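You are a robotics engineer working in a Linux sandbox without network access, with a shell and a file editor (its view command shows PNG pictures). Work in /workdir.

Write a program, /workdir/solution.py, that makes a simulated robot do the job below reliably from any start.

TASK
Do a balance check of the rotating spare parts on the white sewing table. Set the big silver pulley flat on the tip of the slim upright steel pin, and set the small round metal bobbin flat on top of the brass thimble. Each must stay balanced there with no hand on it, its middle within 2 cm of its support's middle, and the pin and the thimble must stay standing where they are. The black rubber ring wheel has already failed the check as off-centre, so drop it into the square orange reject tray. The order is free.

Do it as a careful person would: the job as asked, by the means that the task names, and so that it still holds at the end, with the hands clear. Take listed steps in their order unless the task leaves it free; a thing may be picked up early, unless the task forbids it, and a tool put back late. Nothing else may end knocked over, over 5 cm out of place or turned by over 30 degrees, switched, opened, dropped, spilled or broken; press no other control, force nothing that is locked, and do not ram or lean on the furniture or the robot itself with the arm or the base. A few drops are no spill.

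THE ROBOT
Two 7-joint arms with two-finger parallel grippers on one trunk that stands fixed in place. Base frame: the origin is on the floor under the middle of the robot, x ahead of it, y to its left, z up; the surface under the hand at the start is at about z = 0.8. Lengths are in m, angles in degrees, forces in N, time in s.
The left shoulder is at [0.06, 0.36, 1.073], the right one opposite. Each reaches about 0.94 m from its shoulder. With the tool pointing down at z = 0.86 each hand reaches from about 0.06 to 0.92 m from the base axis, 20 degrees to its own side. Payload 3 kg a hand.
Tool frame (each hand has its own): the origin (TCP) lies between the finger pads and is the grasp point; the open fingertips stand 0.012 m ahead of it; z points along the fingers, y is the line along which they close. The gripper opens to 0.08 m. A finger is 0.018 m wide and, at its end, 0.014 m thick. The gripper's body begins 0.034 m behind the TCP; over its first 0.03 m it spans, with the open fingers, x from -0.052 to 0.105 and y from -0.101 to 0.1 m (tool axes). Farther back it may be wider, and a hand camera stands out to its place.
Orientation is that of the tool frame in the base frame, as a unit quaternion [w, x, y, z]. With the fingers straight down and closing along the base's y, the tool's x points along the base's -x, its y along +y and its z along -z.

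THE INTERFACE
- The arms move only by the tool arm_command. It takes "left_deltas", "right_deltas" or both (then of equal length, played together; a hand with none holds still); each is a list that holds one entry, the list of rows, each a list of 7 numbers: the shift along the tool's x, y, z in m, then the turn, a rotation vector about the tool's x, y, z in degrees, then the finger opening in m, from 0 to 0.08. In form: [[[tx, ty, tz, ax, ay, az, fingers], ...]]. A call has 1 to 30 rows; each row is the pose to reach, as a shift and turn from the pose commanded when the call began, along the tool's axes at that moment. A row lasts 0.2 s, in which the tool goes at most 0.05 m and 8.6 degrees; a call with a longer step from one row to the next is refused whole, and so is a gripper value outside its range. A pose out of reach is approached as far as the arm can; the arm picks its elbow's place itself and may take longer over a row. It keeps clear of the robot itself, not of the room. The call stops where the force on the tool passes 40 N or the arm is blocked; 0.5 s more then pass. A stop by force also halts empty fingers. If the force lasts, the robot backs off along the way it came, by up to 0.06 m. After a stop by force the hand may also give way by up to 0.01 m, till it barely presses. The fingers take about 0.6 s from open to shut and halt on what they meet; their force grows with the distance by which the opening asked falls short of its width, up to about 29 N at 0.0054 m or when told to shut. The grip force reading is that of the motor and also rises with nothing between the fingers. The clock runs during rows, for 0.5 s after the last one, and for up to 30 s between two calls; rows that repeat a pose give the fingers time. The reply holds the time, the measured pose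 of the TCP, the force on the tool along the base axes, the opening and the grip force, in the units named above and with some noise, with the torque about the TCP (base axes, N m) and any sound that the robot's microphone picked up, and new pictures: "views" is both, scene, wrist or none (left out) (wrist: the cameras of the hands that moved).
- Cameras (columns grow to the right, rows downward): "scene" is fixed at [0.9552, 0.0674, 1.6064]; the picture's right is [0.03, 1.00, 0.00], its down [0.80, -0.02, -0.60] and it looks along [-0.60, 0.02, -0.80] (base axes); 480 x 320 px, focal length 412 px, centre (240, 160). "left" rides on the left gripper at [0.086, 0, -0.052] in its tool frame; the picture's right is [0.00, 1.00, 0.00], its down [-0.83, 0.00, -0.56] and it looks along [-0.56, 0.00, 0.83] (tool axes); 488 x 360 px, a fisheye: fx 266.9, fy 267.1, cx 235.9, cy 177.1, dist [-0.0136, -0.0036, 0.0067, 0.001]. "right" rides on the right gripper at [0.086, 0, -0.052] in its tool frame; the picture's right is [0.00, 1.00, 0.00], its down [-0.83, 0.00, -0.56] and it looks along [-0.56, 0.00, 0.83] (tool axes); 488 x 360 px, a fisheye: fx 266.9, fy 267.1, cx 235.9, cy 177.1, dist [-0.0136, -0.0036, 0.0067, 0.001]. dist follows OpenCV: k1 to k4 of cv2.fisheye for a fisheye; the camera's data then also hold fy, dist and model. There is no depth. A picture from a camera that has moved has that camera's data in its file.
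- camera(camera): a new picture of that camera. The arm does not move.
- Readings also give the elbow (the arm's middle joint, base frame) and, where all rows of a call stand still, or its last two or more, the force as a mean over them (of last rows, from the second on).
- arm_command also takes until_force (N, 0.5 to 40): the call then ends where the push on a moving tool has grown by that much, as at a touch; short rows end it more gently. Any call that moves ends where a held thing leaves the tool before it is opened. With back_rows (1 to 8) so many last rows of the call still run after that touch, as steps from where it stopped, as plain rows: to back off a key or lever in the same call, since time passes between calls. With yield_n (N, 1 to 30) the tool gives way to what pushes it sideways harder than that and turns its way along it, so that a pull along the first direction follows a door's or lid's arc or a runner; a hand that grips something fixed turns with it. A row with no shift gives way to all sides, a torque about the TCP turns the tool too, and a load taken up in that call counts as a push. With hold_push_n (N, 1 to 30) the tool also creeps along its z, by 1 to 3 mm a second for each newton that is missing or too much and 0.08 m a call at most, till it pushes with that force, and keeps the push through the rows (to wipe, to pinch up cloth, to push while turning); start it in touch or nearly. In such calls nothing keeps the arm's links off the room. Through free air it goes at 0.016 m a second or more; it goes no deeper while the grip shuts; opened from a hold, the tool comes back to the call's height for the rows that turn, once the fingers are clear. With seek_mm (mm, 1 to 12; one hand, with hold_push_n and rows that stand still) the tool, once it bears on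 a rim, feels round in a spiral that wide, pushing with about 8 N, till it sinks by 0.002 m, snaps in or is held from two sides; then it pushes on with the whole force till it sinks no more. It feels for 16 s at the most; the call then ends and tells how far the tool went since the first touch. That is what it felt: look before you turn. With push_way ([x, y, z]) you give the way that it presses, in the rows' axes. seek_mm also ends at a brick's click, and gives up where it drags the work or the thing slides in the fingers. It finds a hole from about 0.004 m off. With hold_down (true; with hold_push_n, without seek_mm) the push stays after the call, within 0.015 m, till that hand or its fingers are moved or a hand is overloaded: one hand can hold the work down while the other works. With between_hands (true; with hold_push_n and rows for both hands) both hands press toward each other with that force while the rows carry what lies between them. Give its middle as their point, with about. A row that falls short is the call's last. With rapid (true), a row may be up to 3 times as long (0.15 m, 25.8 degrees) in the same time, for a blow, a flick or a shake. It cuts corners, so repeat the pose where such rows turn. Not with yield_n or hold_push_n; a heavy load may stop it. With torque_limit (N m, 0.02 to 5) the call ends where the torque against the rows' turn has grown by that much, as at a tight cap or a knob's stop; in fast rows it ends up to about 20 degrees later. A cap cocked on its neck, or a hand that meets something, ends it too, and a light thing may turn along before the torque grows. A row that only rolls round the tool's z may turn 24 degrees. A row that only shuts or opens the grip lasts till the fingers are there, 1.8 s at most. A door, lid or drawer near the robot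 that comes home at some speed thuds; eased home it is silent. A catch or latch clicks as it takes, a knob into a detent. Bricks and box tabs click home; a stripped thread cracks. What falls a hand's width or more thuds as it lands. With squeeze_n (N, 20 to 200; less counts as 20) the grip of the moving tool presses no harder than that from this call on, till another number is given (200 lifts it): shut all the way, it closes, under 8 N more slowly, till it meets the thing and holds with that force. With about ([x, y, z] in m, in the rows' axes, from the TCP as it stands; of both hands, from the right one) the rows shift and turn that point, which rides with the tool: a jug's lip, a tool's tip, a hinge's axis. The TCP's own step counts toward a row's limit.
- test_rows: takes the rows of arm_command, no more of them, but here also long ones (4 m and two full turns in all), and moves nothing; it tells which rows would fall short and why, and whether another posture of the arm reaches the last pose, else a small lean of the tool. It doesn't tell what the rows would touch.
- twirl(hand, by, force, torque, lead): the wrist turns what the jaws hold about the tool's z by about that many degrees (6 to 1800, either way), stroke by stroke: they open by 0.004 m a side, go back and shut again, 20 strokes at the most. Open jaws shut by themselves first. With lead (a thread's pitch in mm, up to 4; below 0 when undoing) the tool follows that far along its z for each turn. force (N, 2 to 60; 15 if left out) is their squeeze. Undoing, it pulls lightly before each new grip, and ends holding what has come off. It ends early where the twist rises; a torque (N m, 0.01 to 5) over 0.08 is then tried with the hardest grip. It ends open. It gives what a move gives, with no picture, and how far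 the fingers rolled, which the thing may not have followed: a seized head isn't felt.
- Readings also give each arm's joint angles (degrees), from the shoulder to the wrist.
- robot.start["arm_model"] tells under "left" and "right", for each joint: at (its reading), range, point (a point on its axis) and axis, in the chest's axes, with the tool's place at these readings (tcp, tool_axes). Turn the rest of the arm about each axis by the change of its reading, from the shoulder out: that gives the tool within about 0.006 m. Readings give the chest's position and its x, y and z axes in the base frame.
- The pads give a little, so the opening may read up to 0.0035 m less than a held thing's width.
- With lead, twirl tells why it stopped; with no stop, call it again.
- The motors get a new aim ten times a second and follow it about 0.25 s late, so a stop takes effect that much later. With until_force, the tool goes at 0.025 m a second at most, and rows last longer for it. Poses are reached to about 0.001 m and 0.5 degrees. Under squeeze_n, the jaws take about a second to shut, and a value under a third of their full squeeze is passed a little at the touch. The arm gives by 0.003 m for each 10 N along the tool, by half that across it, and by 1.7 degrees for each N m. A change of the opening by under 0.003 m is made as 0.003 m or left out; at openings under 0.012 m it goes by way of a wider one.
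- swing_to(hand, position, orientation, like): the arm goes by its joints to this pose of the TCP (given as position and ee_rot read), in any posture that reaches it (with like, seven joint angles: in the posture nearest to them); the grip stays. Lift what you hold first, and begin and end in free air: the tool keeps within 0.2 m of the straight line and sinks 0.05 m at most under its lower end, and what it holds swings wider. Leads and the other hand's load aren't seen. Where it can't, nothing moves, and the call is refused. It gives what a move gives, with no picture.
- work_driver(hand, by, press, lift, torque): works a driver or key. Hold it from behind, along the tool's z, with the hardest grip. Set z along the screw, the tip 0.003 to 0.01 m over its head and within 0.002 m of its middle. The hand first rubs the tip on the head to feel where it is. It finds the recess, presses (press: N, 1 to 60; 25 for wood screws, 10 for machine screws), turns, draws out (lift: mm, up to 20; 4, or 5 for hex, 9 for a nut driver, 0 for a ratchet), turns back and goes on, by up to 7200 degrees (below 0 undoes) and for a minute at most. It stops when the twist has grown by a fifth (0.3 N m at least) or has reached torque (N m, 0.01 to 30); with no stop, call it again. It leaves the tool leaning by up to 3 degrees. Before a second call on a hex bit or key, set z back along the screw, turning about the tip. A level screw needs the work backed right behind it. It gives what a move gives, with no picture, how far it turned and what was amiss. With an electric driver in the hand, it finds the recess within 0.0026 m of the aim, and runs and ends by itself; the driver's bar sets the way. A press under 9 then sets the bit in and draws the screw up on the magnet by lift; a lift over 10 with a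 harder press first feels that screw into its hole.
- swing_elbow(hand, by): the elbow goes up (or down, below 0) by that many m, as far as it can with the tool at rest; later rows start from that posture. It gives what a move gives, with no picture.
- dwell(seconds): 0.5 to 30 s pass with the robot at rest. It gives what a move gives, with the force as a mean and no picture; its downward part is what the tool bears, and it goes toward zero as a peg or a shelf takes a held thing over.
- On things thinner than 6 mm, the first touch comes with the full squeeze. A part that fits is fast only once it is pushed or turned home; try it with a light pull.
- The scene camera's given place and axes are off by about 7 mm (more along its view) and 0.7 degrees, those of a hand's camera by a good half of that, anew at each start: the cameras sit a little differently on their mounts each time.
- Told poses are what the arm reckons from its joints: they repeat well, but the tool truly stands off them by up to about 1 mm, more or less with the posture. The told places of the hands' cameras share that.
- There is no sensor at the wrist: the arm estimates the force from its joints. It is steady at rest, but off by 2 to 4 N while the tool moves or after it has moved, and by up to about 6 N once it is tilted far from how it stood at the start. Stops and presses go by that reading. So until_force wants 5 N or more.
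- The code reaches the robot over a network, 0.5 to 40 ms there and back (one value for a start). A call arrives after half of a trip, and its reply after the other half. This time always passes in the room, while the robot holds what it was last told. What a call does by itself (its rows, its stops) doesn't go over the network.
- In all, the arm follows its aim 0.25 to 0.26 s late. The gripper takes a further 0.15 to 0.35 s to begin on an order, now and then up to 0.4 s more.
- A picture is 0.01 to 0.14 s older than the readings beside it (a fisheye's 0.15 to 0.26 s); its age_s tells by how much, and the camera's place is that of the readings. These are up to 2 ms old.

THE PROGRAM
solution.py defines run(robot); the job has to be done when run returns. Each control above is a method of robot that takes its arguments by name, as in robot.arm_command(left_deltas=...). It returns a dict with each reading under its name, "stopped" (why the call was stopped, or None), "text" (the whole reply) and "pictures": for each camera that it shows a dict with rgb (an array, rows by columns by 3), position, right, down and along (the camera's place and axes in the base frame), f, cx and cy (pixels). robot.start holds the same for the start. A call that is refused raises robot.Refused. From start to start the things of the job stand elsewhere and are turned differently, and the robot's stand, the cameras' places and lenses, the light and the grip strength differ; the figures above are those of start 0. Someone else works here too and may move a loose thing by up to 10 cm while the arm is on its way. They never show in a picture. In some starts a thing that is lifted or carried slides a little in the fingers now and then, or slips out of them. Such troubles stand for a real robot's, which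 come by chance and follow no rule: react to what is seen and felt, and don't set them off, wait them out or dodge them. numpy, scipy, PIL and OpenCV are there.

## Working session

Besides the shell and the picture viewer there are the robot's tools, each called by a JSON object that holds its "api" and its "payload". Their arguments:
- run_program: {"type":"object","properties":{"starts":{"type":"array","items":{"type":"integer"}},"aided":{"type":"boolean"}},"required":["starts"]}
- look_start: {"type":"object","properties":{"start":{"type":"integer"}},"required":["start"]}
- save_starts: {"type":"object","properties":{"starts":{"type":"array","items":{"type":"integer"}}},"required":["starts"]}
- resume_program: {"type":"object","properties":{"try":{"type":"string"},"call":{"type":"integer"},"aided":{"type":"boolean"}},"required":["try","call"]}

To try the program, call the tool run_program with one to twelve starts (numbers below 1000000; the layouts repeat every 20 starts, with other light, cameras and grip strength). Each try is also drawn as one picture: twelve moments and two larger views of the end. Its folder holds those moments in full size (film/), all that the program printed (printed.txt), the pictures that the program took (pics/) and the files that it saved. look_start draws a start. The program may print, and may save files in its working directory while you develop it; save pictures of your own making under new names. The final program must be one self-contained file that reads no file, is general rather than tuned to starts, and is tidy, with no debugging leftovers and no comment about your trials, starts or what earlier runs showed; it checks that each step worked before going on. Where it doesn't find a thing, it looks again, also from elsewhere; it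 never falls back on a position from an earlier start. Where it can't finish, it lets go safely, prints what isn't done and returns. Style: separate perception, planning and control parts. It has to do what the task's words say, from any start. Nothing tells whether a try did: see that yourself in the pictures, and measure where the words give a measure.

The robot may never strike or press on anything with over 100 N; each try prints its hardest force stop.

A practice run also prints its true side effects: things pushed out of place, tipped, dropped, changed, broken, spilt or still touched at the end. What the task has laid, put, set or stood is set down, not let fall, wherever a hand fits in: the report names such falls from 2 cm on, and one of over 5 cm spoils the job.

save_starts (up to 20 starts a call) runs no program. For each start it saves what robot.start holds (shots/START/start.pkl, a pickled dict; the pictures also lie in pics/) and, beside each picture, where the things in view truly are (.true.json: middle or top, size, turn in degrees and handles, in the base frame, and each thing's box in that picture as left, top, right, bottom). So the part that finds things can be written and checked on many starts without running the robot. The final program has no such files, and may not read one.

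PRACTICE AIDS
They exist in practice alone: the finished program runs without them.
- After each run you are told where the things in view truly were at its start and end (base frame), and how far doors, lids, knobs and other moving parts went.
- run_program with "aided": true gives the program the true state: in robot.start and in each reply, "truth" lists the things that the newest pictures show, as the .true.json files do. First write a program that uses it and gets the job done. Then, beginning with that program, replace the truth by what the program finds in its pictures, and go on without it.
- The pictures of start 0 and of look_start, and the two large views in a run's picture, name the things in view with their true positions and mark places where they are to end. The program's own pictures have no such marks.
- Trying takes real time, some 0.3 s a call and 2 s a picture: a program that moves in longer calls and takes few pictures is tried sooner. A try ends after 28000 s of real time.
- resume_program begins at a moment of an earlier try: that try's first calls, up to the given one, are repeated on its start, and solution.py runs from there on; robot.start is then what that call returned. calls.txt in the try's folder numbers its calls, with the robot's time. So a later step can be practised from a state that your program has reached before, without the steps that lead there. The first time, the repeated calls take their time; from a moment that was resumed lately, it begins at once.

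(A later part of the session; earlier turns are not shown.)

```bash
        self.world.lose(name, near=arm.tcp)
        arm.open_to(approach_opening(SHAPES[name]))
        self.part = None
        arm.rise_to(TRAVEL_Z, speed=0.06)

    def set_down(self, near, sides):
        """Put the held part down on a bare place of the table."""
        arm = self.arm
        planner = Planner(self.world, self.part)
        tcp, axes = planner.table_pose(arm.side, planner.free_spot(near, sides), self.lean)
        self.carry(tcp + CARRY_HEIGHT * UP, axes)
        arm.feel(tcp, creep=0.01)
        self.release()

    def drop_in_tray(self):
        arm, tray = self.arm, self.world.things["tray"]
        axes = tool_axes(bearing(arm.side, tray.foot), least_lean(arm.side, [tray.top], TRAY_LEANS) or 0)
        over = above(tray.foot, CARRY_HEIGHT + FINGERTIP + TIP_GAP)
        self.carry(over, axes)
        tray = self.confirm("tray", arm.look())
        self.check_grip()
        arm.feel(tray.top + (FINGERTIP + 0.004) * UP, creep=0.002)
        self.release()

    def measure_hold(self, view):
        self.check_grip()
        hold = fit_held(view, SHAPES[self.part], self.hold)
        if hold.score < LEAST_SCORE[self.part]:
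            raise Setback(f"the {self.part} does not sit well in the fingers")
        self.hold = hold

    def balance_on(self, name):
        """Lower the held part till it touches its support, and let go once it is seen level and centred."""
        arm, shape = self.arm, SHAPES[self.part]
        self.carry(*Planner(self.world, self.part).waiting_pose(arm.side, self.world.things[name], self.lean))
        view = arm.look()
        top = self.confirm(name, view).top
        self.measure_hold(view)
        tcp, axes = placing_pose(arm.axes, self.hold, top)
        passing_z = tcp[2] + PASSING_GAP
        arm.follow([[*arm.tcp[:2], passing_z], [*tcp[:2], passing_z]], axes, speed=0.08)
        for _ in range(5):
            tcp, axes = placing_pose(arm.axes, self.hold, top)
            if not arm.feel(tcp + 0.003 * UP, creep=0.001):
                arm.trim(tcp, axes, 0.0005)
                arm.feel(np.array([*arm.tcp[:2], tcp[2] - 0.004]), creep=0.01)
            view = arm.look()
            self.measure_hold(view)
            if abs((arm.tcp + arm.axes @ self.hold.foot - top)[2]) < 0.0015:
                self.hold = fit_resting(view, shape, self.hold, top[2])
                off_centre = length(arm.tcp + arm.axes @ self.hold.foot - top)
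                if off_centre < BALANCE_TOLERANCE and abs(swing_to_level(arm.axes, self.hold)) < 3:
                    self.release()
                    return
            arm.move(arm.tcp + 0.004 * UP, placing_pose(arm.axes, self.hold, top)[1], speed=0.02)
        raise Setback(f"the {self.part} could not be centred on the {name}")

    # The jobs

    def transfer(self, name):
        """One try at getting a part to its target. Returns whether it was let go there."""
        target, part = self.locate(JOBS[name]), self.locate(name)
        choice = choose_arm(part, target)
        if choice is None:
            raise NotFound(f"the {name} lies out of reach")
        side, lean, direct = choice
        self.use(side)
        if not direct:
            self.pick(name, lean)
            self.set_down(part.foot, SHOULDERS)
            return False
        self.examine(target.name)
        self.pick(name, lean)
        if target.name == "tray":
            self.drop_in_tray()
        else:
            self.balance_on(target.name)
        return True

    def free_hand(self):
        """After a setback: put down what is still held, and bring the hand clear."""
        if self.holding():
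            try:
                self.set_down(self.arm.tcp, [self.arm.side])
            except Setback:
                if self.holding():
                    self.arm.feel(above(self.arm.tcp, FINGERTIP), creep=0.01)
        if self.part:
            self.release()
        self.arm.rise_to(TRAVEL_Z, speed=0.06)

    def may_be_at_target(self, name):
        world, target = self.world, self.world.things.get(JOBS[name])
        return (name not in world.things and name in world.last_known and target is not None
                and length(world.last_known[name] - target.foot) < target.shape.radius + 0.03)

    def complete(self, name):
        for _ in range(MOST_TRIES):
            try:
                self.free_hand()
                if self.may_be_at_target(name) and self.inspect(name):
                    return True
                self.transfer(name)
            except Setback as setback:
                print(f"{name}: {setback}; trying again")
            except NotFound as reason:
                print(f"{name}: {reason}")
                break
        return False

    def still_done(self, name):
        try:
            self.free_hand()
            if self.inspect(name):
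                return True
        except (Setback, NotFound) as reason:
            print(f"{name}: {reason}")
        self.world.lose(name)
        return False

    def withdraw(self):
        for step in (self.free_hand, *(lambda arm=arm: self.rest(arm) for arm in self.arms.values())):
            try:
                step()
            except Setback as setback:
                print(f"while withdrawing: {setback}")


def run(robot):
    worker = Worker(robot)
    done = set()
    try:
        for _ in range(2):
            done |= {name for name in JOBS if name not in done and worker.complete(name)}
            done = {name for name in JOBS if name in done and worker.still_done(name)}
            if len(done) == len(JOBS):
                break
    finally:
        worker.withdraw()
    for name, target in JOBS.items():
        print(f"{'done' if name in done else 'NOT done'}: {name} {'in' if target == 'tray' else 'on'} the {target}")
EOF
python3 - <<'EOF'
s=open('/workdir/src/p4_plan.py').read()
s=s.replace('''class Planner:''','''def swing_to_level(axes, hold):
    """The turn about the tool's y that would bring the held part level."""
    has, wants = hold.axes[:, 2], UP @ axes
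    return np.degrees(np.arctan2(np.cross(has, wants)[1], has @ wants))


def placing_pose(axes, hold, top):
    """The tool pose, close to `axes`, that has the held part level with its foot at `top`."""
    swing = swing_to_level(axes, hold)
    if abs(swing) > 1.5:
        axes = axes @ turn("y", swing)
    return top - axes @ hold.foot, axes


class Planner:''').replace("CARRY_HEIGHT = 0.046\n","CARRY_HEIGHT = 0.046\nPASSING_GAP = 0.011\n")
open('/workdir/src/p4_plan.py','w').write(s)
EOF
cat > dev/debug_tail.py <<'EOF'


# ---- development wrapper ----
_run = run
def run(robot):
    import pickle, time, traceback
    log = open('log.txt', 'w'); rec = []; state = {'clock': 0}
    np.set_printoptions(linewidth=200, suppress=True)
    def L(*a): print('%.1f' % state['clock'], *a, file=log, flush=True)
    mm = lambda v: (np.array(v) * 1000).round(1)
    def wrap(owner, name, show):
        f = owner[name] if isinstance(owner, dict) else getattr(owner, name)
        def g(*a, **k):
            r = f(*a, **k); s = show(r, *a, **k)
            if s: L(name, s)
            return r
        owner.__setitem__(name, g) if isinstance(owner, dict) else setattr(owner, name, g)
    def sent(r, arm, steps, **k):
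        state['clock'] = r['clock']; state['n'] = state.get('n', 0) + 1; s = arm.side
        if r.get('pictures'): rec.append((state['n'], s, r, arm.mount.copy()))
        extra = [l for l in r['text'].splitlines() if 'reach' in l or 'sound' in l or 'heard' in l]
        return f"#{state['n']} {s} n{len(steps)} {list(k)} {mm(arm.tcp)} o{arm.opening} F{r[s + '_contact_force']} j{np.round(r[s + '_joint angles']).astype(int)} {(r['stopped'] or '')[:90]} {extra or ''}"
    G = globals()
    wrap(Arm, '_send', sent)
    wrap(G, 'search', lambda r, n, *a, **k: f"{n} " + ' '.join('%.2f%s' % (s, mm(p[:2]).round()) for s, p in r[:3]))
    wrap(G, 'fit_tray', lambda r, *a: '%s %.2f' % (mm(r[0]), r[2]))
    for n in ('fit_held', 'fit_resting'):
        wrap(G, n, lambda r, v, *a: 'foot %s world %s swing %.1f score %.2f' % (mm(r.foot), mm(v.tcp + v.axes @ r.foot), swing_to_level(v.axes, r), r.score))
    def sighted(r, w, n, v):
        t = w.things[n]; f, s = fit_upright(v, t.shape, t.foot, 0.01, t.axes)
        return f"{n} {r} score {s:.2f} at {mm(t.foot)} res {mm(f - t.foot)[:2]} n{len(t.sightings)} mount {mm(v.mount)}"
    wrap(World, 'sight', sighted)
    def shown(r, w, n, t, v):
        f, s = fit_upright(v, SHAPES[n], w.things[t].top, 0.005)
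        return f"{n} {r} score {s:.2f} off {mm(f - w.things[t].top)}"
    wrap(World, 'shows_done', shown)
    G['print'] = lambda *a, **k: __import__('builtins').print(*a, **k) if k else (L('PRINT', *a), __import__('builtins').print(*[str(x)[:100] for x in a]) if not str(a[0]).startswith('done') else None)
    t0 = time.process_time()
    try:
        _run(robot)
    except Exception:
        L(traceback.format_exc()); raise
    finally:
        L('cpu', time.process_time() - t0); pickle.dump(rec, open('views.pkl', 'wb'))
EOF
cat > dev/build.sh <<'EOF'
#!/bin/bash
cd /workdir; cat src/p*.py > solution.py; [ "$1" = debug ] && cat dev/debug_tail.py >> solution.py; python3 -c "import solution"
EOF
chmod +x dev/build.sh; dev/build.sh debug
```

```text
(no output)
```

{"api": "run_program", "payload": {"starts": [20,29]}}

```text
start 20: the program ran to its end; ended at 172 s after 88 calls; force stops 0; side effects: none; picture: runs/006_start20/film.png
truly, at the start (base frame, m): new small pulley middle [0.466, 0.282, 0.812], turned -153.0 degrees; press die middle [0.63, 0.119, 0.817], turned -2.0 degrees; full bobbin middle [0.515, -0.059, 0.804], turned 86.0 degrees; new thimble middle [0.489, 0.08, 0.81], turned -72.0 degrees; new winder tyre middle [0.405, 0.154, 0.803], turned -27.0 degrees; counting cup middle [0.637, -0.111, 0.817], turned -94.0 degrees; spoon middle [0.82, 0.176, 0.804], turned -90.0 degrees; corner lockstitch machine table drawer middle [0.56, -0.119, 0.71], slid to 0.0 (shut 0.0, open 0.172)
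truly, at the end (base frame, m): new small pulley middle [0.63, 0.119, 0.846], turned -165.0 degrees; press die middle [0.63, 0.119, 0.817], turned -2.0 degrees; full bobbin middle [0.489, 0.08, 0.825], turned 98.0 degrees; new thimble middle [0.489, 0.08, 0.811], turned -72.0 degrees; new winder tyre middle [0.638, -0.112, 0.807], turned -59.0 degrees; counting cup middle [0.637, -0.111, 0.817], turned -94.0 degrees
truly, parts that move: corner lockstitch machine table drawer slides from 0 (shut) to 172 (open) mm: 0 at the start, 0 to 0 on the way, 0 at the end; corner lockstitch machine slide plate slides from 0 (shut) to 45 (open) mm: 0 at the start, 0 to 0 on the way, 0 at the end; corner lockstitch machine foot lifter turns from 0 (shut) to 70 (open) degrees: 70 at the start, 70 to 70 on the way, 70 at the end; corner lockstitch machine tension knob turns from 0 (shut) to 180 (open) degrees: 90 at the start, 90 to 90 on the way, 90 at the end; corner lockstitch machine presser foot slides from 0 (shut) to 12 (open) mm: 12 at the start, 12 to 12 on the way, 12 at the end; corner lockstitch machine needle bar slides from 0 (shut) to 24 (open) mm: 0 at the start, 0 to 0 on the way, 0 at the end; corner lockstitch machine feed dog slides from -6 (shut) to 6 (open) mm: 0 at the start, 0 to 0 on the way, 0 at the end

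start 29: the program ran to its end; ended at 150 s after 82 calls; force stops 0; side effects: none; picture: runs/006_start29/film.png
truly, at the start (base frame, m): new small pulley middle [0.463, 0.249, 0.812], turned 52.0 degrees; press die middle [0.603, 0.232, 0.817], turned 41.0 degrees; full bobbin middle [0.369, 0.071, 0.804], turned -24.0 degrees; new thimble middle [0.393, 0.026, 0.81], turned 152.0 degrees; new winder tyre middle [0.343, 0.189, 0.803], turned -11.0 degrees; counting cup middle [0.503, -0.046, 0.817], turned -6.0 degrees; corner lockstitch machine table drawer middle [0.51, -0.069, 0.71], slid to 0.0 (shut 0.0, open 0.172)
truly, at the end (base frame, m): new small pulley middle [0.602, 0.232, 0.846], turned 54.0 degrees; press die middle [0.603, 0.232, 0.817], turned 41.0 degrees; full bobbin middle [0.393, 0.025, 0.825], turned -49.0 degrees; new thimble middle [0.393, 0.026, 0.811], turned 152.0 degrees; new winder tyre middle [0.504, -0.046, 0.807], turned -39.0 degrees; counting cup middle [0.503, -0.046, 0.817], turned -6.0 degrees
truly, parts that move: corner lockstitch machine table drawer slides from 0 (shut) to 172 (open) mm: 0 at the start, 0 to 0 on the way, 0 at the end; corner lockstitch machine tension knob turns from 0 (shut) to 180 (open) degrees: 90 at the start, 90 to 90 on the way, 90 at the end; corner lockstitch machine slide plate slides from 0 (shut) to 45 (open) mm: 0 at the start, 0 to 0 on the way, 0 at the end; corner lockstitch machine foot lifter turns from 0 (shut) to 70 (open) degrees: 70 at the start, 70 to 70 on the way, 70 at the end; corner lockstitch machine presser foot slides from 0 (shut) to 12 (open) mm: 12 at the start, 12 to 12 on the way, 12 at the end; corner lockstitch machine needle bar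 slides from 0 (shut) to 24 (open) mm: 0 at the start, 0 to 0 on the way, 0 at the end
```

```bash
cd /workdir; d=$(ls -d runs/*_start29 | tail -1); grep -v _send $d/log.txt | cut -c1-170 | tr -s ' ' | head -70
```

```text
17.2 fit_tray [506.6 -46.4 800. ] 0.64
17.2 fit_tray [504.7 -47.9 800. ] 0.00
17.2 fit_tray [505.4 -46.1 800. ] 0.61
17.2 search pulley 0.55[462. 246.] 0.55[462. 246.] 0.45[464. 246.]
17.2 search ring 0.87[345. 188.] 0.87[345. 188.] 0.87[345. 188.]
17.2 search thimble 0.68[395. 24.] 0.57[397. 26.]
17.2 search bobbin 0.63[371. 70.]
17.2 search pin 0.41[604. 232.] 0.33[605. 232.] 0.25[393. 26.]
29.1 fit_tray [504.6 -44.7 800. ] 0.69
29.1 sight tray True score 0.69 at [504.6 -44.7 800. ] res [-0. -0.] n0 mount [-0.3 -2.4 -0.8 1.5 1.5 -6.9]
34.5 sight ring True score 0.92 at [343.1 189.2 800. ] res [0.1 0.1] n2 mount [ 0. -4.4 -1.3 -3.7 1.8 -4.5]
39.3 sight ring True score 0.85 at [343.1 189. 800. ] res [0.2 0.1] n3 mount [ 0.3 -4.8 -1.1 -5.1 0.1 -4.7]
47.7 fit_tray [503.4 -45.5 800. ] 0.54
47.7 sight tray True score 0.54 at [503.4 -45.5 800. ] res [-0. 0.] n0 mount [ 0.3 -4.8 -1.1 -5.1 0.1 -4.7]
55.5 fit_tray [503.4 -45.2 800. ] 0.66
55.5 sight tray True score 0.66 at [503.4 -45.2 800. ] res [-0. -0.] n0 mount [ 0.3 -4.8 -1.1 -5.1 0.1 -4.7]
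55.5 shows_done ring True score 0.29 off [-13.3 -8. 0. ]
58.9 sight thimble True score 0.80 at [393. 25.7 800. ] res [-0. -0.] n5 mount [ 0.3 -4.9 -1.1 -5.1 0.2 -5. ]
63.9 sight thimble True score 0.87 at [392.8 25.8 800. ] res [-0. 0.] n6 mount [ 0.5 -5.1 -1.4 -5.5 -0.1 -5.3]
68.0 sight bobbin True score 0.82 at [368.8 70.8 800. ] res [-0.1 0. ] n3 mount [ 0.5 -5.1 -1.4 -5.5 0.3 -5.4]
72.8 sight bobbin True score 0.74 at [368.9 70.8 800. ] res [ 0.1 -0. ] n4 mount [ 0.6 -5.1 -1.4 -5.7 -0.4 -5.5]
79.1 sight thimble True score 0.78 at [392.8 25.8 800. ] res [-0. 0.] n7 mount [ 0.5 -5.1 -1.4 -5.7 -0.3 -5.5]
79.1 fit_held foot [-1. 0.4 15. ] world [417.7 54.8 844.1] swing 0.2 score 0.94
89.4 fit_held foot [-1.7 0.2 15.1] world [393.3 26.3 820. ] swing 0.2 score 0.80
89.4 fit_resting foot [-0.2 0.2 14.1] world [392.3 25.1 821. ] swing -0.6 score 0.80
95.2 shows_done bobbin True score 0.43 off [-0.6 -0.8 0. ]
102.4 sight pin True score 0.65 at [603.1 231.7 800. ] res [0. 0.] n3 mount [ 1.9 1.2 -3.1 3.7 3.4 0.9]
107.3 sight pin True score 0.60 at [603. 231.9 800. ] res [0. 0.1] n4 mount [ 1.8 0.9 -3.2 2.8 3.9 0.8]
112.0 sight pulley True score 0.79 at [462.9 248.8 800. ] res [0.4 0. ] n3 mount [ 1.8 0.7 -3.2 1.9 4. 0.9]
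117.0 sight pulley True score 0.69 at [463.1 248.9 800. ] res [0.3 0.1] n4 mount [ 1.7 0.6 -3.2 1.4 4.5 1.2]
125.1 sight pin True score 0.54 at [603. 232. 800.] res [0. 0.2] n5 mount [ 1.6 0.6 -3.2 1.5 4.8 1.2]
125.1 fit_held foot [-0.1 0.1 12.9] world [658.3 218.7 845.9] swing -0.1 score 0.78
131.9 fit_held foot [ 0.1 -0.1 13.2] world [603.1 231.6 834.6] swing -0.4 score 0.76
131.9 fit_resting foot [-0.6 -0. 13.7] world [603.8 231.5 834.1] swing -0.1 score 0.73
137.6 shows_done pulley True score 0.80 off [-0.9 0.6 0. ]
141.0 fit_tray [502.9 -45.8 800. ] 0.91
141.0 sight tray True score 0.91 at [502.9 -45.8 800. ] res [-0. 0.] n0 mount [ 1.6 0.6 -3.2 1.5 4.8 1.2]
141.0 shows_done ring True score 0.34 off [-6.6 4.5 0. ]
144.1 shows_done bobbin True score 0.75 off [-0. -0.9 0. ]
147.4 shows_done pulley True score 0.80 off [-0.9 0.6 0. ]
150.2 PRINT done: ring in the tray
150.2 PRINT done: bobbin on the thimble
150.2 PRINT done: pulley on the pin
150.2 cpu 17.176801717
```

{"api": "run_program", "payload": {"starts": [22,25,27,33,35,36]}}

```text
start 22: the program ran to its end; ended at 175 s after 92 calls; force stops 0; side effects: none; picture: runs/007_start22/film.png
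truly, at the start (base frame, m): new small pulley middle [0.422, 0.076, 0.812], turned -33.0 degrees; press die middle [0.635, -0.134, 0.817], turned -28.0 degrees; full bobbin middle [0.3, -0.16, 0.804], turned 12.0 degrees; new thimble middle [0.756, -0.132, 0.81], turned 52.0 degrees; new winder tyre middle [0.418, -0.092, 0.803], turned -166.0 degrees; counting cup middle [0.668, 0.022, 0.817], turned 165.0 degrees; spoon middle [0.77, 0.07, 0.804], turned -90.0 degrees; corner lockstitch machine foot lifter middle [0.929, 0.025, 0.913], turned to 70.0 degrees (shut 0.0, open 70.0); corner lockstitch machine table drawer middle [0.51, -0.119, 0.71], slid to 0.0 (shut 0.0, open 0.172)
truly, at the end (base frame, m): new small pulley middle [0.635, -0.135, 0.846], turned -60.0 degrees; press die middle [0.635, -0.134, 0.817], turned -28.0 degrees; full bobbin middle [0.755, -0.132, 0.825], turned 4.0 degrees; new thimble middle [0.757, -0.132, 0.811], turned 52.0 degrees; new winder tyre middle [0.668, 0.022, 0.807], turned -143.0 degrees; counting cup middle [0.668, 0.022, 0.817], turned 165.0 degrees
truly, parts that move: corner lockstitch machine foot lifter turns from 0 (shut) to 70 (open) degrees: 70 at the start, 70 to 70 on the way, 70 at the end; corner lockstitch machine table drawer slides from 0 (shut) to 172 (open) mm: 0 at the start, 0 to 0 on the way, 0 at the end; corner lockstitch machine slide plate slides from 0 (shut) to 45 (open) mm: 0 at the start, 0 to 0 on the way, 0 at the end; corner lockstitch machine needle bar slides from 0 (shut) to 24 (open) mm: 0 at the start, 0 to 0 on the way, 0 at the end; corner lockstitch machine presser foot slides from 0 (shut) to 12 (open) mm: 12 at the start, 12 to 12 on the way, 12 at the end; corner lockstitch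 machine tension knob turns from 0 (shut) to 180 (open) degrees: 90 at the start, 90 to 90 on the way, 90 at the end; corner lockstitch machine feed dog slides from -6 (shut) to 6 (open) mm: 0 at the start, 0 to 0 on the way, 0 at the end

start 25: the program ran to its end; ended at 184 s after 99 calls; force stops 0; side effects: none; picture: runs/007_start25/film.png
truly, at the start (base frame, m): new small pulley middle [0.315, 0.24, 0.812], turned -125.0 degrees; press die middle [0.483, 0.239, 0.817], turned -137.0 degrees; full bobbin middle [0.272, -0.05, 0.804], turned 15.0 degrees; new thimble middle [0.541, -0.204, 0.81], turned -54.0 degrees; new winder tyre middle [0.396, -0.013, 0.803], turned 120.0 degrees; counting cup middle [0.485, -0.077, 0.817], turned -98.0 degrees; corner lockstitch machine tension knob middle [0.906, -0.138, 0.95], turned to 90.0 degrees (shut 0.0, open 180.0); spoon middle [0.646, 0.066, 0.804], turned -90.0 degrees; corner lockstitch machine slide plate middle [0.83, -0.085, 0.817], slid to 0.0 (shut 0.0, open 0.045); corner lockstitch machine table drawer middle [0.46, -0.169, 0.71], slid to 0.0 (shut 0.0, open 0.172)
truly, at the end (base frame, m): new small pulley middle [0.482, 0.238, 0.846], turned -117.0 degrees; press die middle [0.483, 0.239, 0.817], turned -137.0 degrees; full bobbin middle [0.54, -0.204, 0.825], turned -16.0 degrees; new thimble middle [0.541, -0.204, 0.811], turned -54.0 degrees; new winder tyre middle [0.483, -0.076, 0.807], turned 118.0 degrees; counting cup middle [0.485, -0.077, 0.817], turned -98.0 degrees
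truly, parts that move: corner lockstitch machine tension knob turns from 0 (shut) to 180 (open) degrees: 90 at the start, 90 to 90 on the way, 90 at the end; corner lockstitch machine slide plate slides from 0 (shut) to 45 (open) mm: 0 at the start, 0 to 0 on the way, 0 at the end; corner lockstitch machine table drawer slides from 0 (shut) to 172 (open) mm: 0 at the start, 0 to 0 on the way, 0 at the end; corner lockstitch machine presser foot slides from 0 (shut) to 12 (open) mm: 12 at the start, 12 to 12 on the way, 12 at the end; corner lockstitch machine foot lifter turns from 0 (shut) to 70 (open) degrees: 70 at the start, 70 to 70 on the way, 70 at the end; corner lockstitch machine needle bar slides from 0 (shut) to 24 (open) mm: 0 at the start, 0 to 0 on the way, 0 at the end; corner lockstitch machine feed dog slides from -6 (shut) to 6 (open) mm: 0 at the start, 0 to 0 on the way, 0 at the end
bobbin: the bobbin is not where it was; trying again

start 27: the program ran to its end; ended at 168 s after 91 calls; force stops 0; side effects: none; picture: runs/007_start27/film.png
truly, at the start (base frame, m): new small pulley middle [0.427, 0.033, 0.812], turned -6.0 degrees; press die middle [0.407, 0.225, 0.817], turned -73.0 degrees; full bobbin middle [0.48, -0.234, 0.804], turned 179.0 degrees; new thimble middle [0.419, -0.028, 0.81], turned 161.0 degrees; new winder tyre middle [0.305, -0.013, 0.803], turned 88.0 degrees; counting cup middle [0.591, -0.218, 0.817], turned -83.0 degrees; spoon middle [0.77, 0.024, 0.804], turned -90.0 degrees; corner lockstitch machine foot lifter middle [0.929, -0.025, 0.913], turned to 70.0 degrees (shut 0.0, open 70.0)
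truly, at the end (base frame, m): new small pulley middle [0.407, 0.224, 0.846], turned 14.0 degrees; press die middle [0.407, 0.225, 0.817], turned -73.0 degrees; full bobbin middle [0.418, -0.029, 0.825], turned -144.0 degrees; new thimble middle [0.419, -0.028, 0.811], turned 161.0 degrees; new winder tyre middle [0.591, -0.217, 0.807], turned 48.0 degrees; counting cup middle [0.591, -0.218, 0.817], turned -83.0 degrees
truly, parts that move: corner lockstitch machine foot lifter turns from 0 (shut) to 70 (open) degrees: 70 at the start, 70 to 70 on the way, 70 at the end; corner lockstitch machine slide plate slides from 0 (shut) to 45 (open) mm: 0 at the start, 0 to 0 on the way, 0 at the end; corner lockstitch machine tension knob turns from 0 (shut) to 180 (open) degrees: 90 at the start, 90 to 90 on the way, 90 at the end; corner lockstitch machine presser foot slides from 0 (shut) to 12 (open) mm: 12 at the start, 12 to 12 on the way, 12 at the end; corner lockstitch machine table drawer slides from 0 (shut) to 172 (open) mm: 0 at the start, 0 to 0 on the way, 0 at the end; corner lockstitch machine needle bar slides from 0 (shut) to 24 (open) mm: 0 at the start, 0 to 0 on the way, 0 at the end

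start 33: the program ran to its end; ended at 352 s after 186 calls; force stops 0; side effects: none; picture: runs/007_start33/film.png
truly, at the start (base frame, m): new small pulley middle [0.406, 0.328, 0.812], turned 128.0 degrees; press die middle [0.758, 0.356, 0.817], turned -170.0 degrees; full bobbin middle [0.534, 0.27, 0.804], turned 178.0 degrees; new thimble middle [0.541, -0.031, 0.81], turned 157.0 degrees; new winder tyre middle [0.392, 0.136, 0.803], turned 67.0 degrees; counting cup middle [0.808, 0.059, 0.817], turned -140.0 degrees; corner lockstitch machine table drawer middle [0.56, -0.069, 0.71], slid to 0.0 (shut 0.0, open 0.172); corner lockstitch machine slide plate middle [0.93, 0.015, 0.817], slid to 0.0 (shut 0.0, open 0.045); corner lockstitch machine foot lifter middle [0.979, 0.075, 0.913], turned to 70.0 degrees (shut 0.0, open 70.0); corner lockstitch machine tension knob middle [1.006, -0.038, 0.95], turned to 90.0 degrees (shut 0.0, open 180.0)
truly, at the end (base frame, m): new small pulley middle [0.758, 0.356, 0.846], turned 33.0 degrees; press die middle [0.758, 0.356, 0.817], turned -170.0 degrees; full bobbin middle [0.54, -0.032, 0.825], turned 159.0 degrees; new thimble middle [0.541, -0.031, 0.811], turned 157.0 degrees; new winder tyre middle [0.809, 0.06, 0.807], turned 91.0 degrees; counting cup middle [0.808, 0.059, 0.817], turned -140.0 degrees
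truly, parts that move: corner lockstitch machine table drawer slides from 0 (shut) to 172 (open) mm: 0 at the start, 0 to 0 on the way, 0 at the end; corner lockstitch machine slide plate slides from 0 (shut) to 45 (open) mm: 0 at the start, 0 to 0 on the way, 0 at the end; corner lockstitch machine foot lifter turns from 0 (shut) to 70 (open) degrees: 70 at the start, 70 to 70 on the way, 70 at the end; corner lockstitch machine tension knob turns from 0 (shut) to 180 (open) degrees: 90 at the start, 90 to 90 on the way, 90 at the end; corner lockstitch machine needle bar slides from 0 (shut) to 24 (open) mm: 0 at the start, 0 to 0 on the way, 0 at the end; corner lockstitch machine presser foot slides from 0 (shut) to 12 (open) mm: 12 at the start, 12 to 12 on the way, 12 at the end; corner lockstitch machine feed dog slides from -6 (shut) to 6 (open) mm: 0 at the start, 0 to 0 on the way, 0 at the end
bobbin: the bobbin is not where it was; trying again
bobbin: stopped in row 5 (left hand): the held thing left the tool; the commanded pose is now the me
bobbin: stopped in row 5 (left hand): the held thing left the tool; the commanded pose is now the me
bobbin: the bobbin could not be centred on the thimble; trying again
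ring: the left hand fell short of its pose
ring: the left hand fell short of its pose; trying again
ring: the left hand fell short of its pose; trying again
ring: the left hand fell short of its pose; trying again
ring: the left hand fell short of its pose; trying again
ring: the left hand fell short of its pose; trying again
ring: the left hand fell short of its pose; trying again
ring: the left hand fell short of its pose; trying again
ring: the left hand fell short of its pose; trying again
NOT done: ring in the tray

start 35: the program ran to its end; ended at 189 s after 91 calls; force stops 0; side effects: none; picture: runs/007_start35/film.png
truly, at the start (base frame, m): new small pulley middle [0.376, 0.226, 0.812], turned -4.0 degrees; press die middle [0.746, 0.149, 0.817], turned 176.0 degrees; full bobbin middle [0.464, -0.094, 0.804], turned 83.0 degrees; new thimble middle [0.779, -0.054, 0.81], turned 78.0 degrees; new winder tyre middle [0.445, 0.028, 0.803], turned -101.0 degrees; counting cup middle [0.828, 0.022, 0.817], turned 156.0 degrees; corner lockstitch machine table drawer middle [0.56, -0.169, 0.71], slid to 0.0 (shut 0.0, open 0.172); corner lockstitch machine tension knob middle [1.006, -0.138, 0.95], turned to 90.0 degrees (shut 0.0, open 180.0)
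truly, at the end (base frame, m): new small pulley middle [0.746, 0.15, 0.846], turned -59.0 degrees; press die middle [0.746, 0.149, 0.817], turned 176.0 degrees; full bobbin middle [0.779, -0.053, 0.825], turned -18.0 degrees; new thimble middle [0.779, -0.054, 0.811], turned 78.0 degrees; new winder tyre middle [0.834, 0.016, 0.807], turned -85.0 degrees; counting cup middle [0.827, 0.019, 0.817], turned 156.0 degrees
truly, parts that move: corner lockstitch machine table drawer slides from 0 (shut) to 172 (open) mm: 0 at the start, 0 to 0 on the way, 0 at the end; corner lockstitch machine tension knob turns from 0 (shut) to 180 (open) degrees: 90 at the start, 90 to 90 on the way, 90 at the end; corner lockstitch machine slide plate slides from 0 (shut) to 45 (open) mm: 0 at the start, 0 to 0 on the way, 0 at the end; corner lockstitch machine foot lifter turns from 0 (shut) to 70 (open) degrees: 70 at the start, 70 to 70 on the way, 70 at the end; corner lockstitch machine presser foot slides from 0 (shut) to 12 (open) mm: 12 at the start, 12 to 12 on the way, 12 at the end; corner lockstitch machine needle bar slides from 0 (shut) to 24 (open) mm: 0 at the start, 0 to 0 on the way, 0 at the end; corner lockstitch machine feed dog slides from -6 (shut) to 6 (open) mm: 0 at the start, 0 to 0 on the way, 0 at the end

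start 36: the program ran to its end; ended at 186 s after 105 calls; force stops 0; side effects: none; picture: runs/007_start36/film.png
truly, at the start (base frame, m): new small pulley middle [0.345, 0.271, 0.812], turned 54.0 degrees; press die middle [0.366, 0.203, 0.817], turned -29.0 degrees; full bobbin middle [0.499, 0.023, 0.804], turned 44.0 degrees; new thimble middle [0.726, -0.192, 0.81], turned 47.0 degrees; new winder tyre middle [0.306, -0.031, 0.803], turned 84.0 degrees; counting cup middle [0.401, -0.132, 0.817], turned 64.0 degrees; spoon middle [0.77, 0.07, 0.804], turned -90.0 degrees
truly, at the end (base frame, m): new small pulley middle [0.337, 0.273, 0.812], turned 80.0 degrees; press die middle [0.366, 0.203, 0.817], turned -29.0 degrees; new thimble middle [0.726, -0.192, 0.811], turned 46.0 degrees; new winder tyre middle [0.402, -0.131, 0.807], turned 64.0 degrees; counting cup middle [0.401, -0.132, 0.817], turned 64.0 degrees
truly, parts that move: corner lockstitch machine slide plate slides from 0 (shut) to 45 (open) mm: 0 at the start, 0 to 0 on the way, 0 at the end; corner lockstitch machine foot lifter turns from 0 (shut) to 70 (open) degrees: 70 at the start, 70 to 70 on the way, 70 at the end; corner lockstitch machine tension knob turns from 0 (shut) to 180 (open) degrees: 90 at the start, 90 to 90 on the way, 90 at the end; corner lockstitch machine presser foot slides from 0 (shut) to 12 (open) mm: 12 at the start, 12 to 12 on the way, 12 at the end; corner lockstitch machine table drawer slides from 0 (shut) to 172 (open) mm: 0 at the start, 0 to 0 on the way, 0 at the end; corner lockstitch machine needle bar slides from 0 (shut) to 24 (open) mm: 0 at the start, 0 to 0 on the way, 0 at the end; corner lockstitch machine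 feed dog slides from -6 (shut) to 6 (open) mm: 0 at the start, 0 to 0 on the way, 0 at the end
bobbin: the bobbin is not where it was; trying again
pulley: stopped in row 6 (right hand): the held thing left the tool; the commanded pose is now the m
pulley: the right hand fell short of its pose; trying again
pulley: the right hand fell short of its pose; trying again
pulley: the right hand fell short of its pose; trying again
pulley: the right hand fell short of its pose; trying again
pulley: the right hand fell short of its pose; trying again
pulley: the right hand fell short of its pose; trying again
pulley: the right hand fell short of its pose; trying again
pulley: the right hand fell short of its pose; trying again
pulley: the right hand fell short of its pose; trying again
pulley: the right hand fell short of its pose; trying again
pulley: the right hand fell short of its pose; trying again
pulley: the right hand fell short of its pose; trying again
pulley: the right hand fell short of its pose; trying again
pulley: the right hand fell short of its pose; trying again
pulley: the right hand fell short of its pose; trying again
NOT done: pulley on the pin
```

```bash
cd /workdir; cat > dev/stats.py <<'EOF'
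import sys,glob,re,collections,numpy as np
S=collections.defaultdict(list)
for pat in sys.argv[1:]:
  for d in sorted(glob.glob(f'/workdir/runs/{pat}*')):
    tag=d.split('/')[-1].replace('_start',':'); 
    for l in open(d+'/log.txt'):
        w=l.split(); t=tag+'@'+w[0] if w else ''
        if len(w)<4: continue
        if w[1] in('sight','shows_done') and w[1:3]!=['shows_done','ring']: S[' '.join(w[1:4])].append((float(w[5]),t))
        if w[1]=='search': S['search '+w[2]].append((float(w[3].split('[')[0]),t))
        if w[1] in('fit_held',): S[w[1]].append((float(w[-1]),t))
        if w[1]=='shows_done' and w[2]!='ring' and w[3]=='True':
            o=[float(x) for x in re.findall(r'-?\d+\.\d*',l.split('off')[1])]; S['-off '+w[2]].append((-round(np.hypot(*o[:2]),1),t))
        if w[1]=='_send' and ('reach' in l or 'limit' in l or 'block' in l): print(tag,re.sub(' +',' ',l)[:260].strip())
for k in sorted(S):
    v=sorted(S[k],reverse='False' in k); print(k,len(v),'med %.2f'%np.median([a for a,_ in v]),' '.join('%.2f(%s)'%x for x in v[:2]))
EOF
python3 dev/stats.py 006 007
```

```text
007:25 136.8 _send #72 left n17 ['until_force'] [314.6 239.9 823.6] o0.0801 F[0.4, -0.1, 3.6] j[ 80 -10 -69 174 -45 14 31] ["left hand out of reach, approached as far as the arm can: row 11 (row 11: the arm would meet the robot's body; short by 0.003 m and 0.0 degree
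007:33 327.6 _send #169 left n9 [] [785.1 109.8 932.3] o0.0779 F[0.3, 0.7, 0.1] j[164 -83 -91 59 -84 93 24] ['left hand out of reach, approached as far as the arm can: row 8 (row 8: joint 1 at its end (1 is at the shoulder); short by 0.03 m and 2.0 degrees)']
007:33 336.7 _send #174 left n9 [] [786.9 110. 933.3] o0.0779 F[1.6, 0.3, 0.7] j[164 -82 -92 59 -83 92 24] ['left hand out of reach, approached as far as the arm can: row 7 (row 7: joint 1 at its end (1 is at the shoulder); short by 0.003 m and 0.0 degrees)']
007:33 337.4 _send #175 left n3 [] [787. 110.4 932.9] o0.0779 F[-0.9, 2.2, 0.5] j[164 -82 -92 59 -83 92 24] ['left hand out of reach, approached as far as the arm can: row 1 (row 1: joint 1 at its end (1 is at the shoulder); short by 0.014 m and 1.0 degrees)']
007:33 338.1 _send #176 left n4 [] [787. 110.5 932.9] o0.0779 F[-0.8, 2.3, 0.5] j[164 -82 -92 59 -83 92 24] ['left hand out of reach, approached as far as the arm can: row 1 (row 1: joint 1 at its end (1 is at the shoulder); short by 0.007 m and 1.0 degrees)']
007:33 338.8 _send #177 left n4 [] [786.7 109.1 932.8] o0.0779 F[-1.0, 3.0, -0.5] j[164 -82 -92 59 -83 92 24] ['left hand out of reach, approached as far as the arm can: row 1 (row 1: joint 1 at its end (1 is at the shoulder); short by 0.007 m and 1.0 degrees)']
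007:33 339.5 _send #178 left n3 [] [786.6 108.3 932.8] o0.0779 F[-0.8, 0.4, -3.0] j[164 -82 -92 58 -83 92 24] ['left hand out of reach, approached as far as the arm can: row 1 (row 1: joint 1 at its end (1 is at the shoulder); short by 0.014 m and 1.0 degrees)']
007:33 340.2 _send #179 left n3 [] [786.3 107.3 933. ] o0.0779 F[-0.2, 1.8, -3.1] j[164 -82 -92 58 -83 92 24] ['left hand out of reach, approached as far as the arm can: row 1 (row 1: joint 1 at its end (1 is at the shoulder); short by 0.013 m and 1.0 degrees)']
007:33 340.9 _send #180 left n3 [] [786.2 107.5 933.8] o0.0779 F[0.1, 2.0, 0.6] j[164 -82 -92 58 -83 93 24] ['left hand out of reach, approached as far as the arm can: row 1 (row 1: joint 1 at its end (1 is at the shoulder); short by 0.013 m and 1.0 degrees)']
007:33 341.6 _send #181 left n3 [] [785.8 106.3 934. ] o0.0779 F[0.6, 1.8, -0.3] j[164 -82 -92 59 -83 92 24] ['left hand out of reach, approached as far as the arm can: row 1 (row 1: joint 1 at its end (1 is at the shoulder); short by 0.013 m and 1.0 degrees)']
007:36 154.1 _send #82 right n7 [] [347.4 270.8 915.4] o0.0772 F[0.7, -0.6, -2.4] j[ 41 41 30 87 -20 62 24] ['right hand out of reach, approached as far as the arm can: row 4 (row 4: the arm would meet the other arm; short by 0.009 m and 8.0 degrees)']
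007:36 155.0 _send #83 right n6 [] [347.3 270.8 915.4] o0.0772 F[0.5, -0.6, -2.3] j[ 41 41 30 87 -20 62 24] ['right hand out of reach, approached as far as the arm can: row 2 (row 2: the arm would meet the other arm; short by 0.007 m and 6.0 degrees)']
007:36 155.9 _send #84 right n6 [] [347.4 270.8 915.4] o0.0772 F[0.6, -0.6, -2.3] j[ 41 41 30 87 -20 62 24] ['right hand out of reach, approached as far as the arm can: row 2 (row 2: the arm would meet the other arm; short by 0.007 m and 6.0 degrees)']
007:36 156.8 _send #85 right n6 [] [347.3 270.8 915.4] o0.0772 F[0.6, -0.7, -2.4] j[ 41 41 30 87 -20 62 24] ['right hand out of reach, approached as far as the arm can: row 2 (row 2: the arm would meet the other arm; short by 0.007 m and 6.0 degrees)']
007:36 157.8 _send #86 right n6 [] [347.3 270.8 915.4] o0.0772 F[0.7, -0.7, -2.4] j[ 41 41 30 87 -20 62 24] ['right hand out of reach, approached as far as the arm can: row 2 (row 2: the arm would meet the other arm; short by 0.007 m and 6.0 degrees)']
007:36 158.7 _send #87 right n6 [] [347.3 270.8 915.4] o0.0772 F[0.7, -0.7, -2.4] j[ 41 41 30 87 -20 62 24] ['right hand out of reach, approached as far as the arm can: row 2 (row 2: the arm would meet the other arm; short by 0.007 m and 6.0 degrees)']
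007:36 159.6 _send #88 right n6 [] [347.4 270.7 915.4] o0.0772 F[0.6, -0.7, -2.4] j[ 41 41 30 87 -20 62 24] ['right hand out of reach, approached as far as the arm can: row 2 (row 2: the arm would meet the other arm; short by 0.007 m and 6.0 degrees)']
007:36 170.9 _send #93 right n16 [] [360.8 260.2 938.8] o0.0772 F[0.8, 0.1, -0.7] j[ 43 41 26 80 -11 72 40] ['right hand out of reach, approached as far as the arm can: row 15 (row 15: the arm would meet the other arm; short by 0.004 m and 0.0 degrees)']
007:36 171.6 _send #94 right n3 [] [361.3 260. 939.2] o0.0772 F[0.7, 0.3, -1.0] j[ 43 41 26 80 -11 72 39] ['right hand out of reach, approached as far as the arm can: row 1 (row 1: the arm would meet the other arm; short by 0.006 m and 0.0 degrees)']
007:36 172.4 _send #95 right n3 [] [361.3 260. 939.2] o0.0772 F[0.7, 0.2, -1.1] j[ 43 41 26 80 -11 72 39] ['right hand out of reach, approached as far as the arm can: row 1 (row 1: the arm would meet the other arm; short by 0.006 m and 0.0 degrees)']
007:36 173.1 _send #96 right n3 [] [361.3 260. 939.2] o0.0772 F[0.8, 0.3, -1.1] j[ 43 41 26 80 -11 72 39] ['right hand out of reach, approached as far as the arm can: row 1 (row 1: the arm would meet the other arm; short by 0.006 m and 0.0 degrees)']
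007:36 173.8 _send #97 right n3 [] [361.3 260. 939.2] o0.0772 F[0.9, 0.2, -1.1] j[ 43 41 26 80 -11 72 39] ['right hand out of reach, approached as far as the arm can: row 1 (row 1: the arm would meet the other arm; short by 0.006 m and 0.0 degrees)']
007:36 174.5 _send #98 right n3 [] [361.3 260. 939.2] o0.0772 F[0.8, 0.2, -1.1] j[ 43 41 26 80 -11 72 39] ['right hand out of reach, approached as far as the arm can: row 1 (row 1: the arm would meet the other arm; short by 0.006 m and 0.0 degrees)']
007:36 175.2 _send #99 right n3 [] [361.3 260. 939.2] o0.0772 F[0.8, 0.2, -1.0] j[ 43 41 26 80 -11 72 39] ['right hand out of reach, approached as far as the arm can: row 1 (row 1: the arm would meet the other arm; short by 0.006 m and 0.0 degrees)']
007:36 176.0 _send #100 right n3 [] [361.3 260. 939.2] o0.0772 F[0.7, 0.2, -1.1] j[ 43 41 26 80 -11 72 39] ['right hand out of reach, approached as far as the arm can: row 1 (row 1: the arm would meet the other arm; short by 0.006 m and 0.0 degrees)']
-off bobbin 18 med -0.95 -2.10(007:25@175.7) -1.80(007:25@117.6)
-off pulley 15 med -0.80 -1.30(007:35@166.7) -1.20(007:27@163.3)
fit_held 44 med 0.74 0.47(007:33@310.4) 0.47(007:33@316.8)
search bobbin 14 med 0.52 0.34(007:33@113.0) 0.34(007:33@79.2)
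search pin 8 med 0.40 0.30(007:33@16.0) 0.35(007:27@16.3)
search pulley 8 med 0.52 0.40(007:36@16.2) 0.42(007:25@16.3)
search ring 8 med 0.83 0.79(007:33@16.0) 0.79(007:36@16.2)
search thimble 8 med 0.68 0.45(007:36@16.2) 0.61(007:25@16.3)
shows_done bobbin True 18 med 0.70 0.43(006:29@95.2) 0.49(007:27@97.0)
shows_done pulley True 15 med 0.73 0.55(007:33@334.6) 0.55(007:33@348.5)
sight bobbin False 3 med 0.02 0.02(007:36@66.9) 0.02(007:33@71.2)
sight bobbin True 22 med 0.73 0.46(007:33@131.6) 0.46(007:33@97.7)
sight pin True 23 med 0.53 0.27(007:33@302.7) 0.35(007:33@283.0)
sight pulley True 16 med 0.68 0.49(007:27@119.0) 0.51(007:35@134.4)
sight ring True 16 med 0.89 0.76(007:27@37.6) 0.80(007:33@40.0)
sight thimble True 37 med 0.78 0.64(007:33@118.4) 0.64(007:33@149.5)
sight tray True 32 med 0.65 0.39(007:27@46.4) 0.42(007:35@50.2)
```

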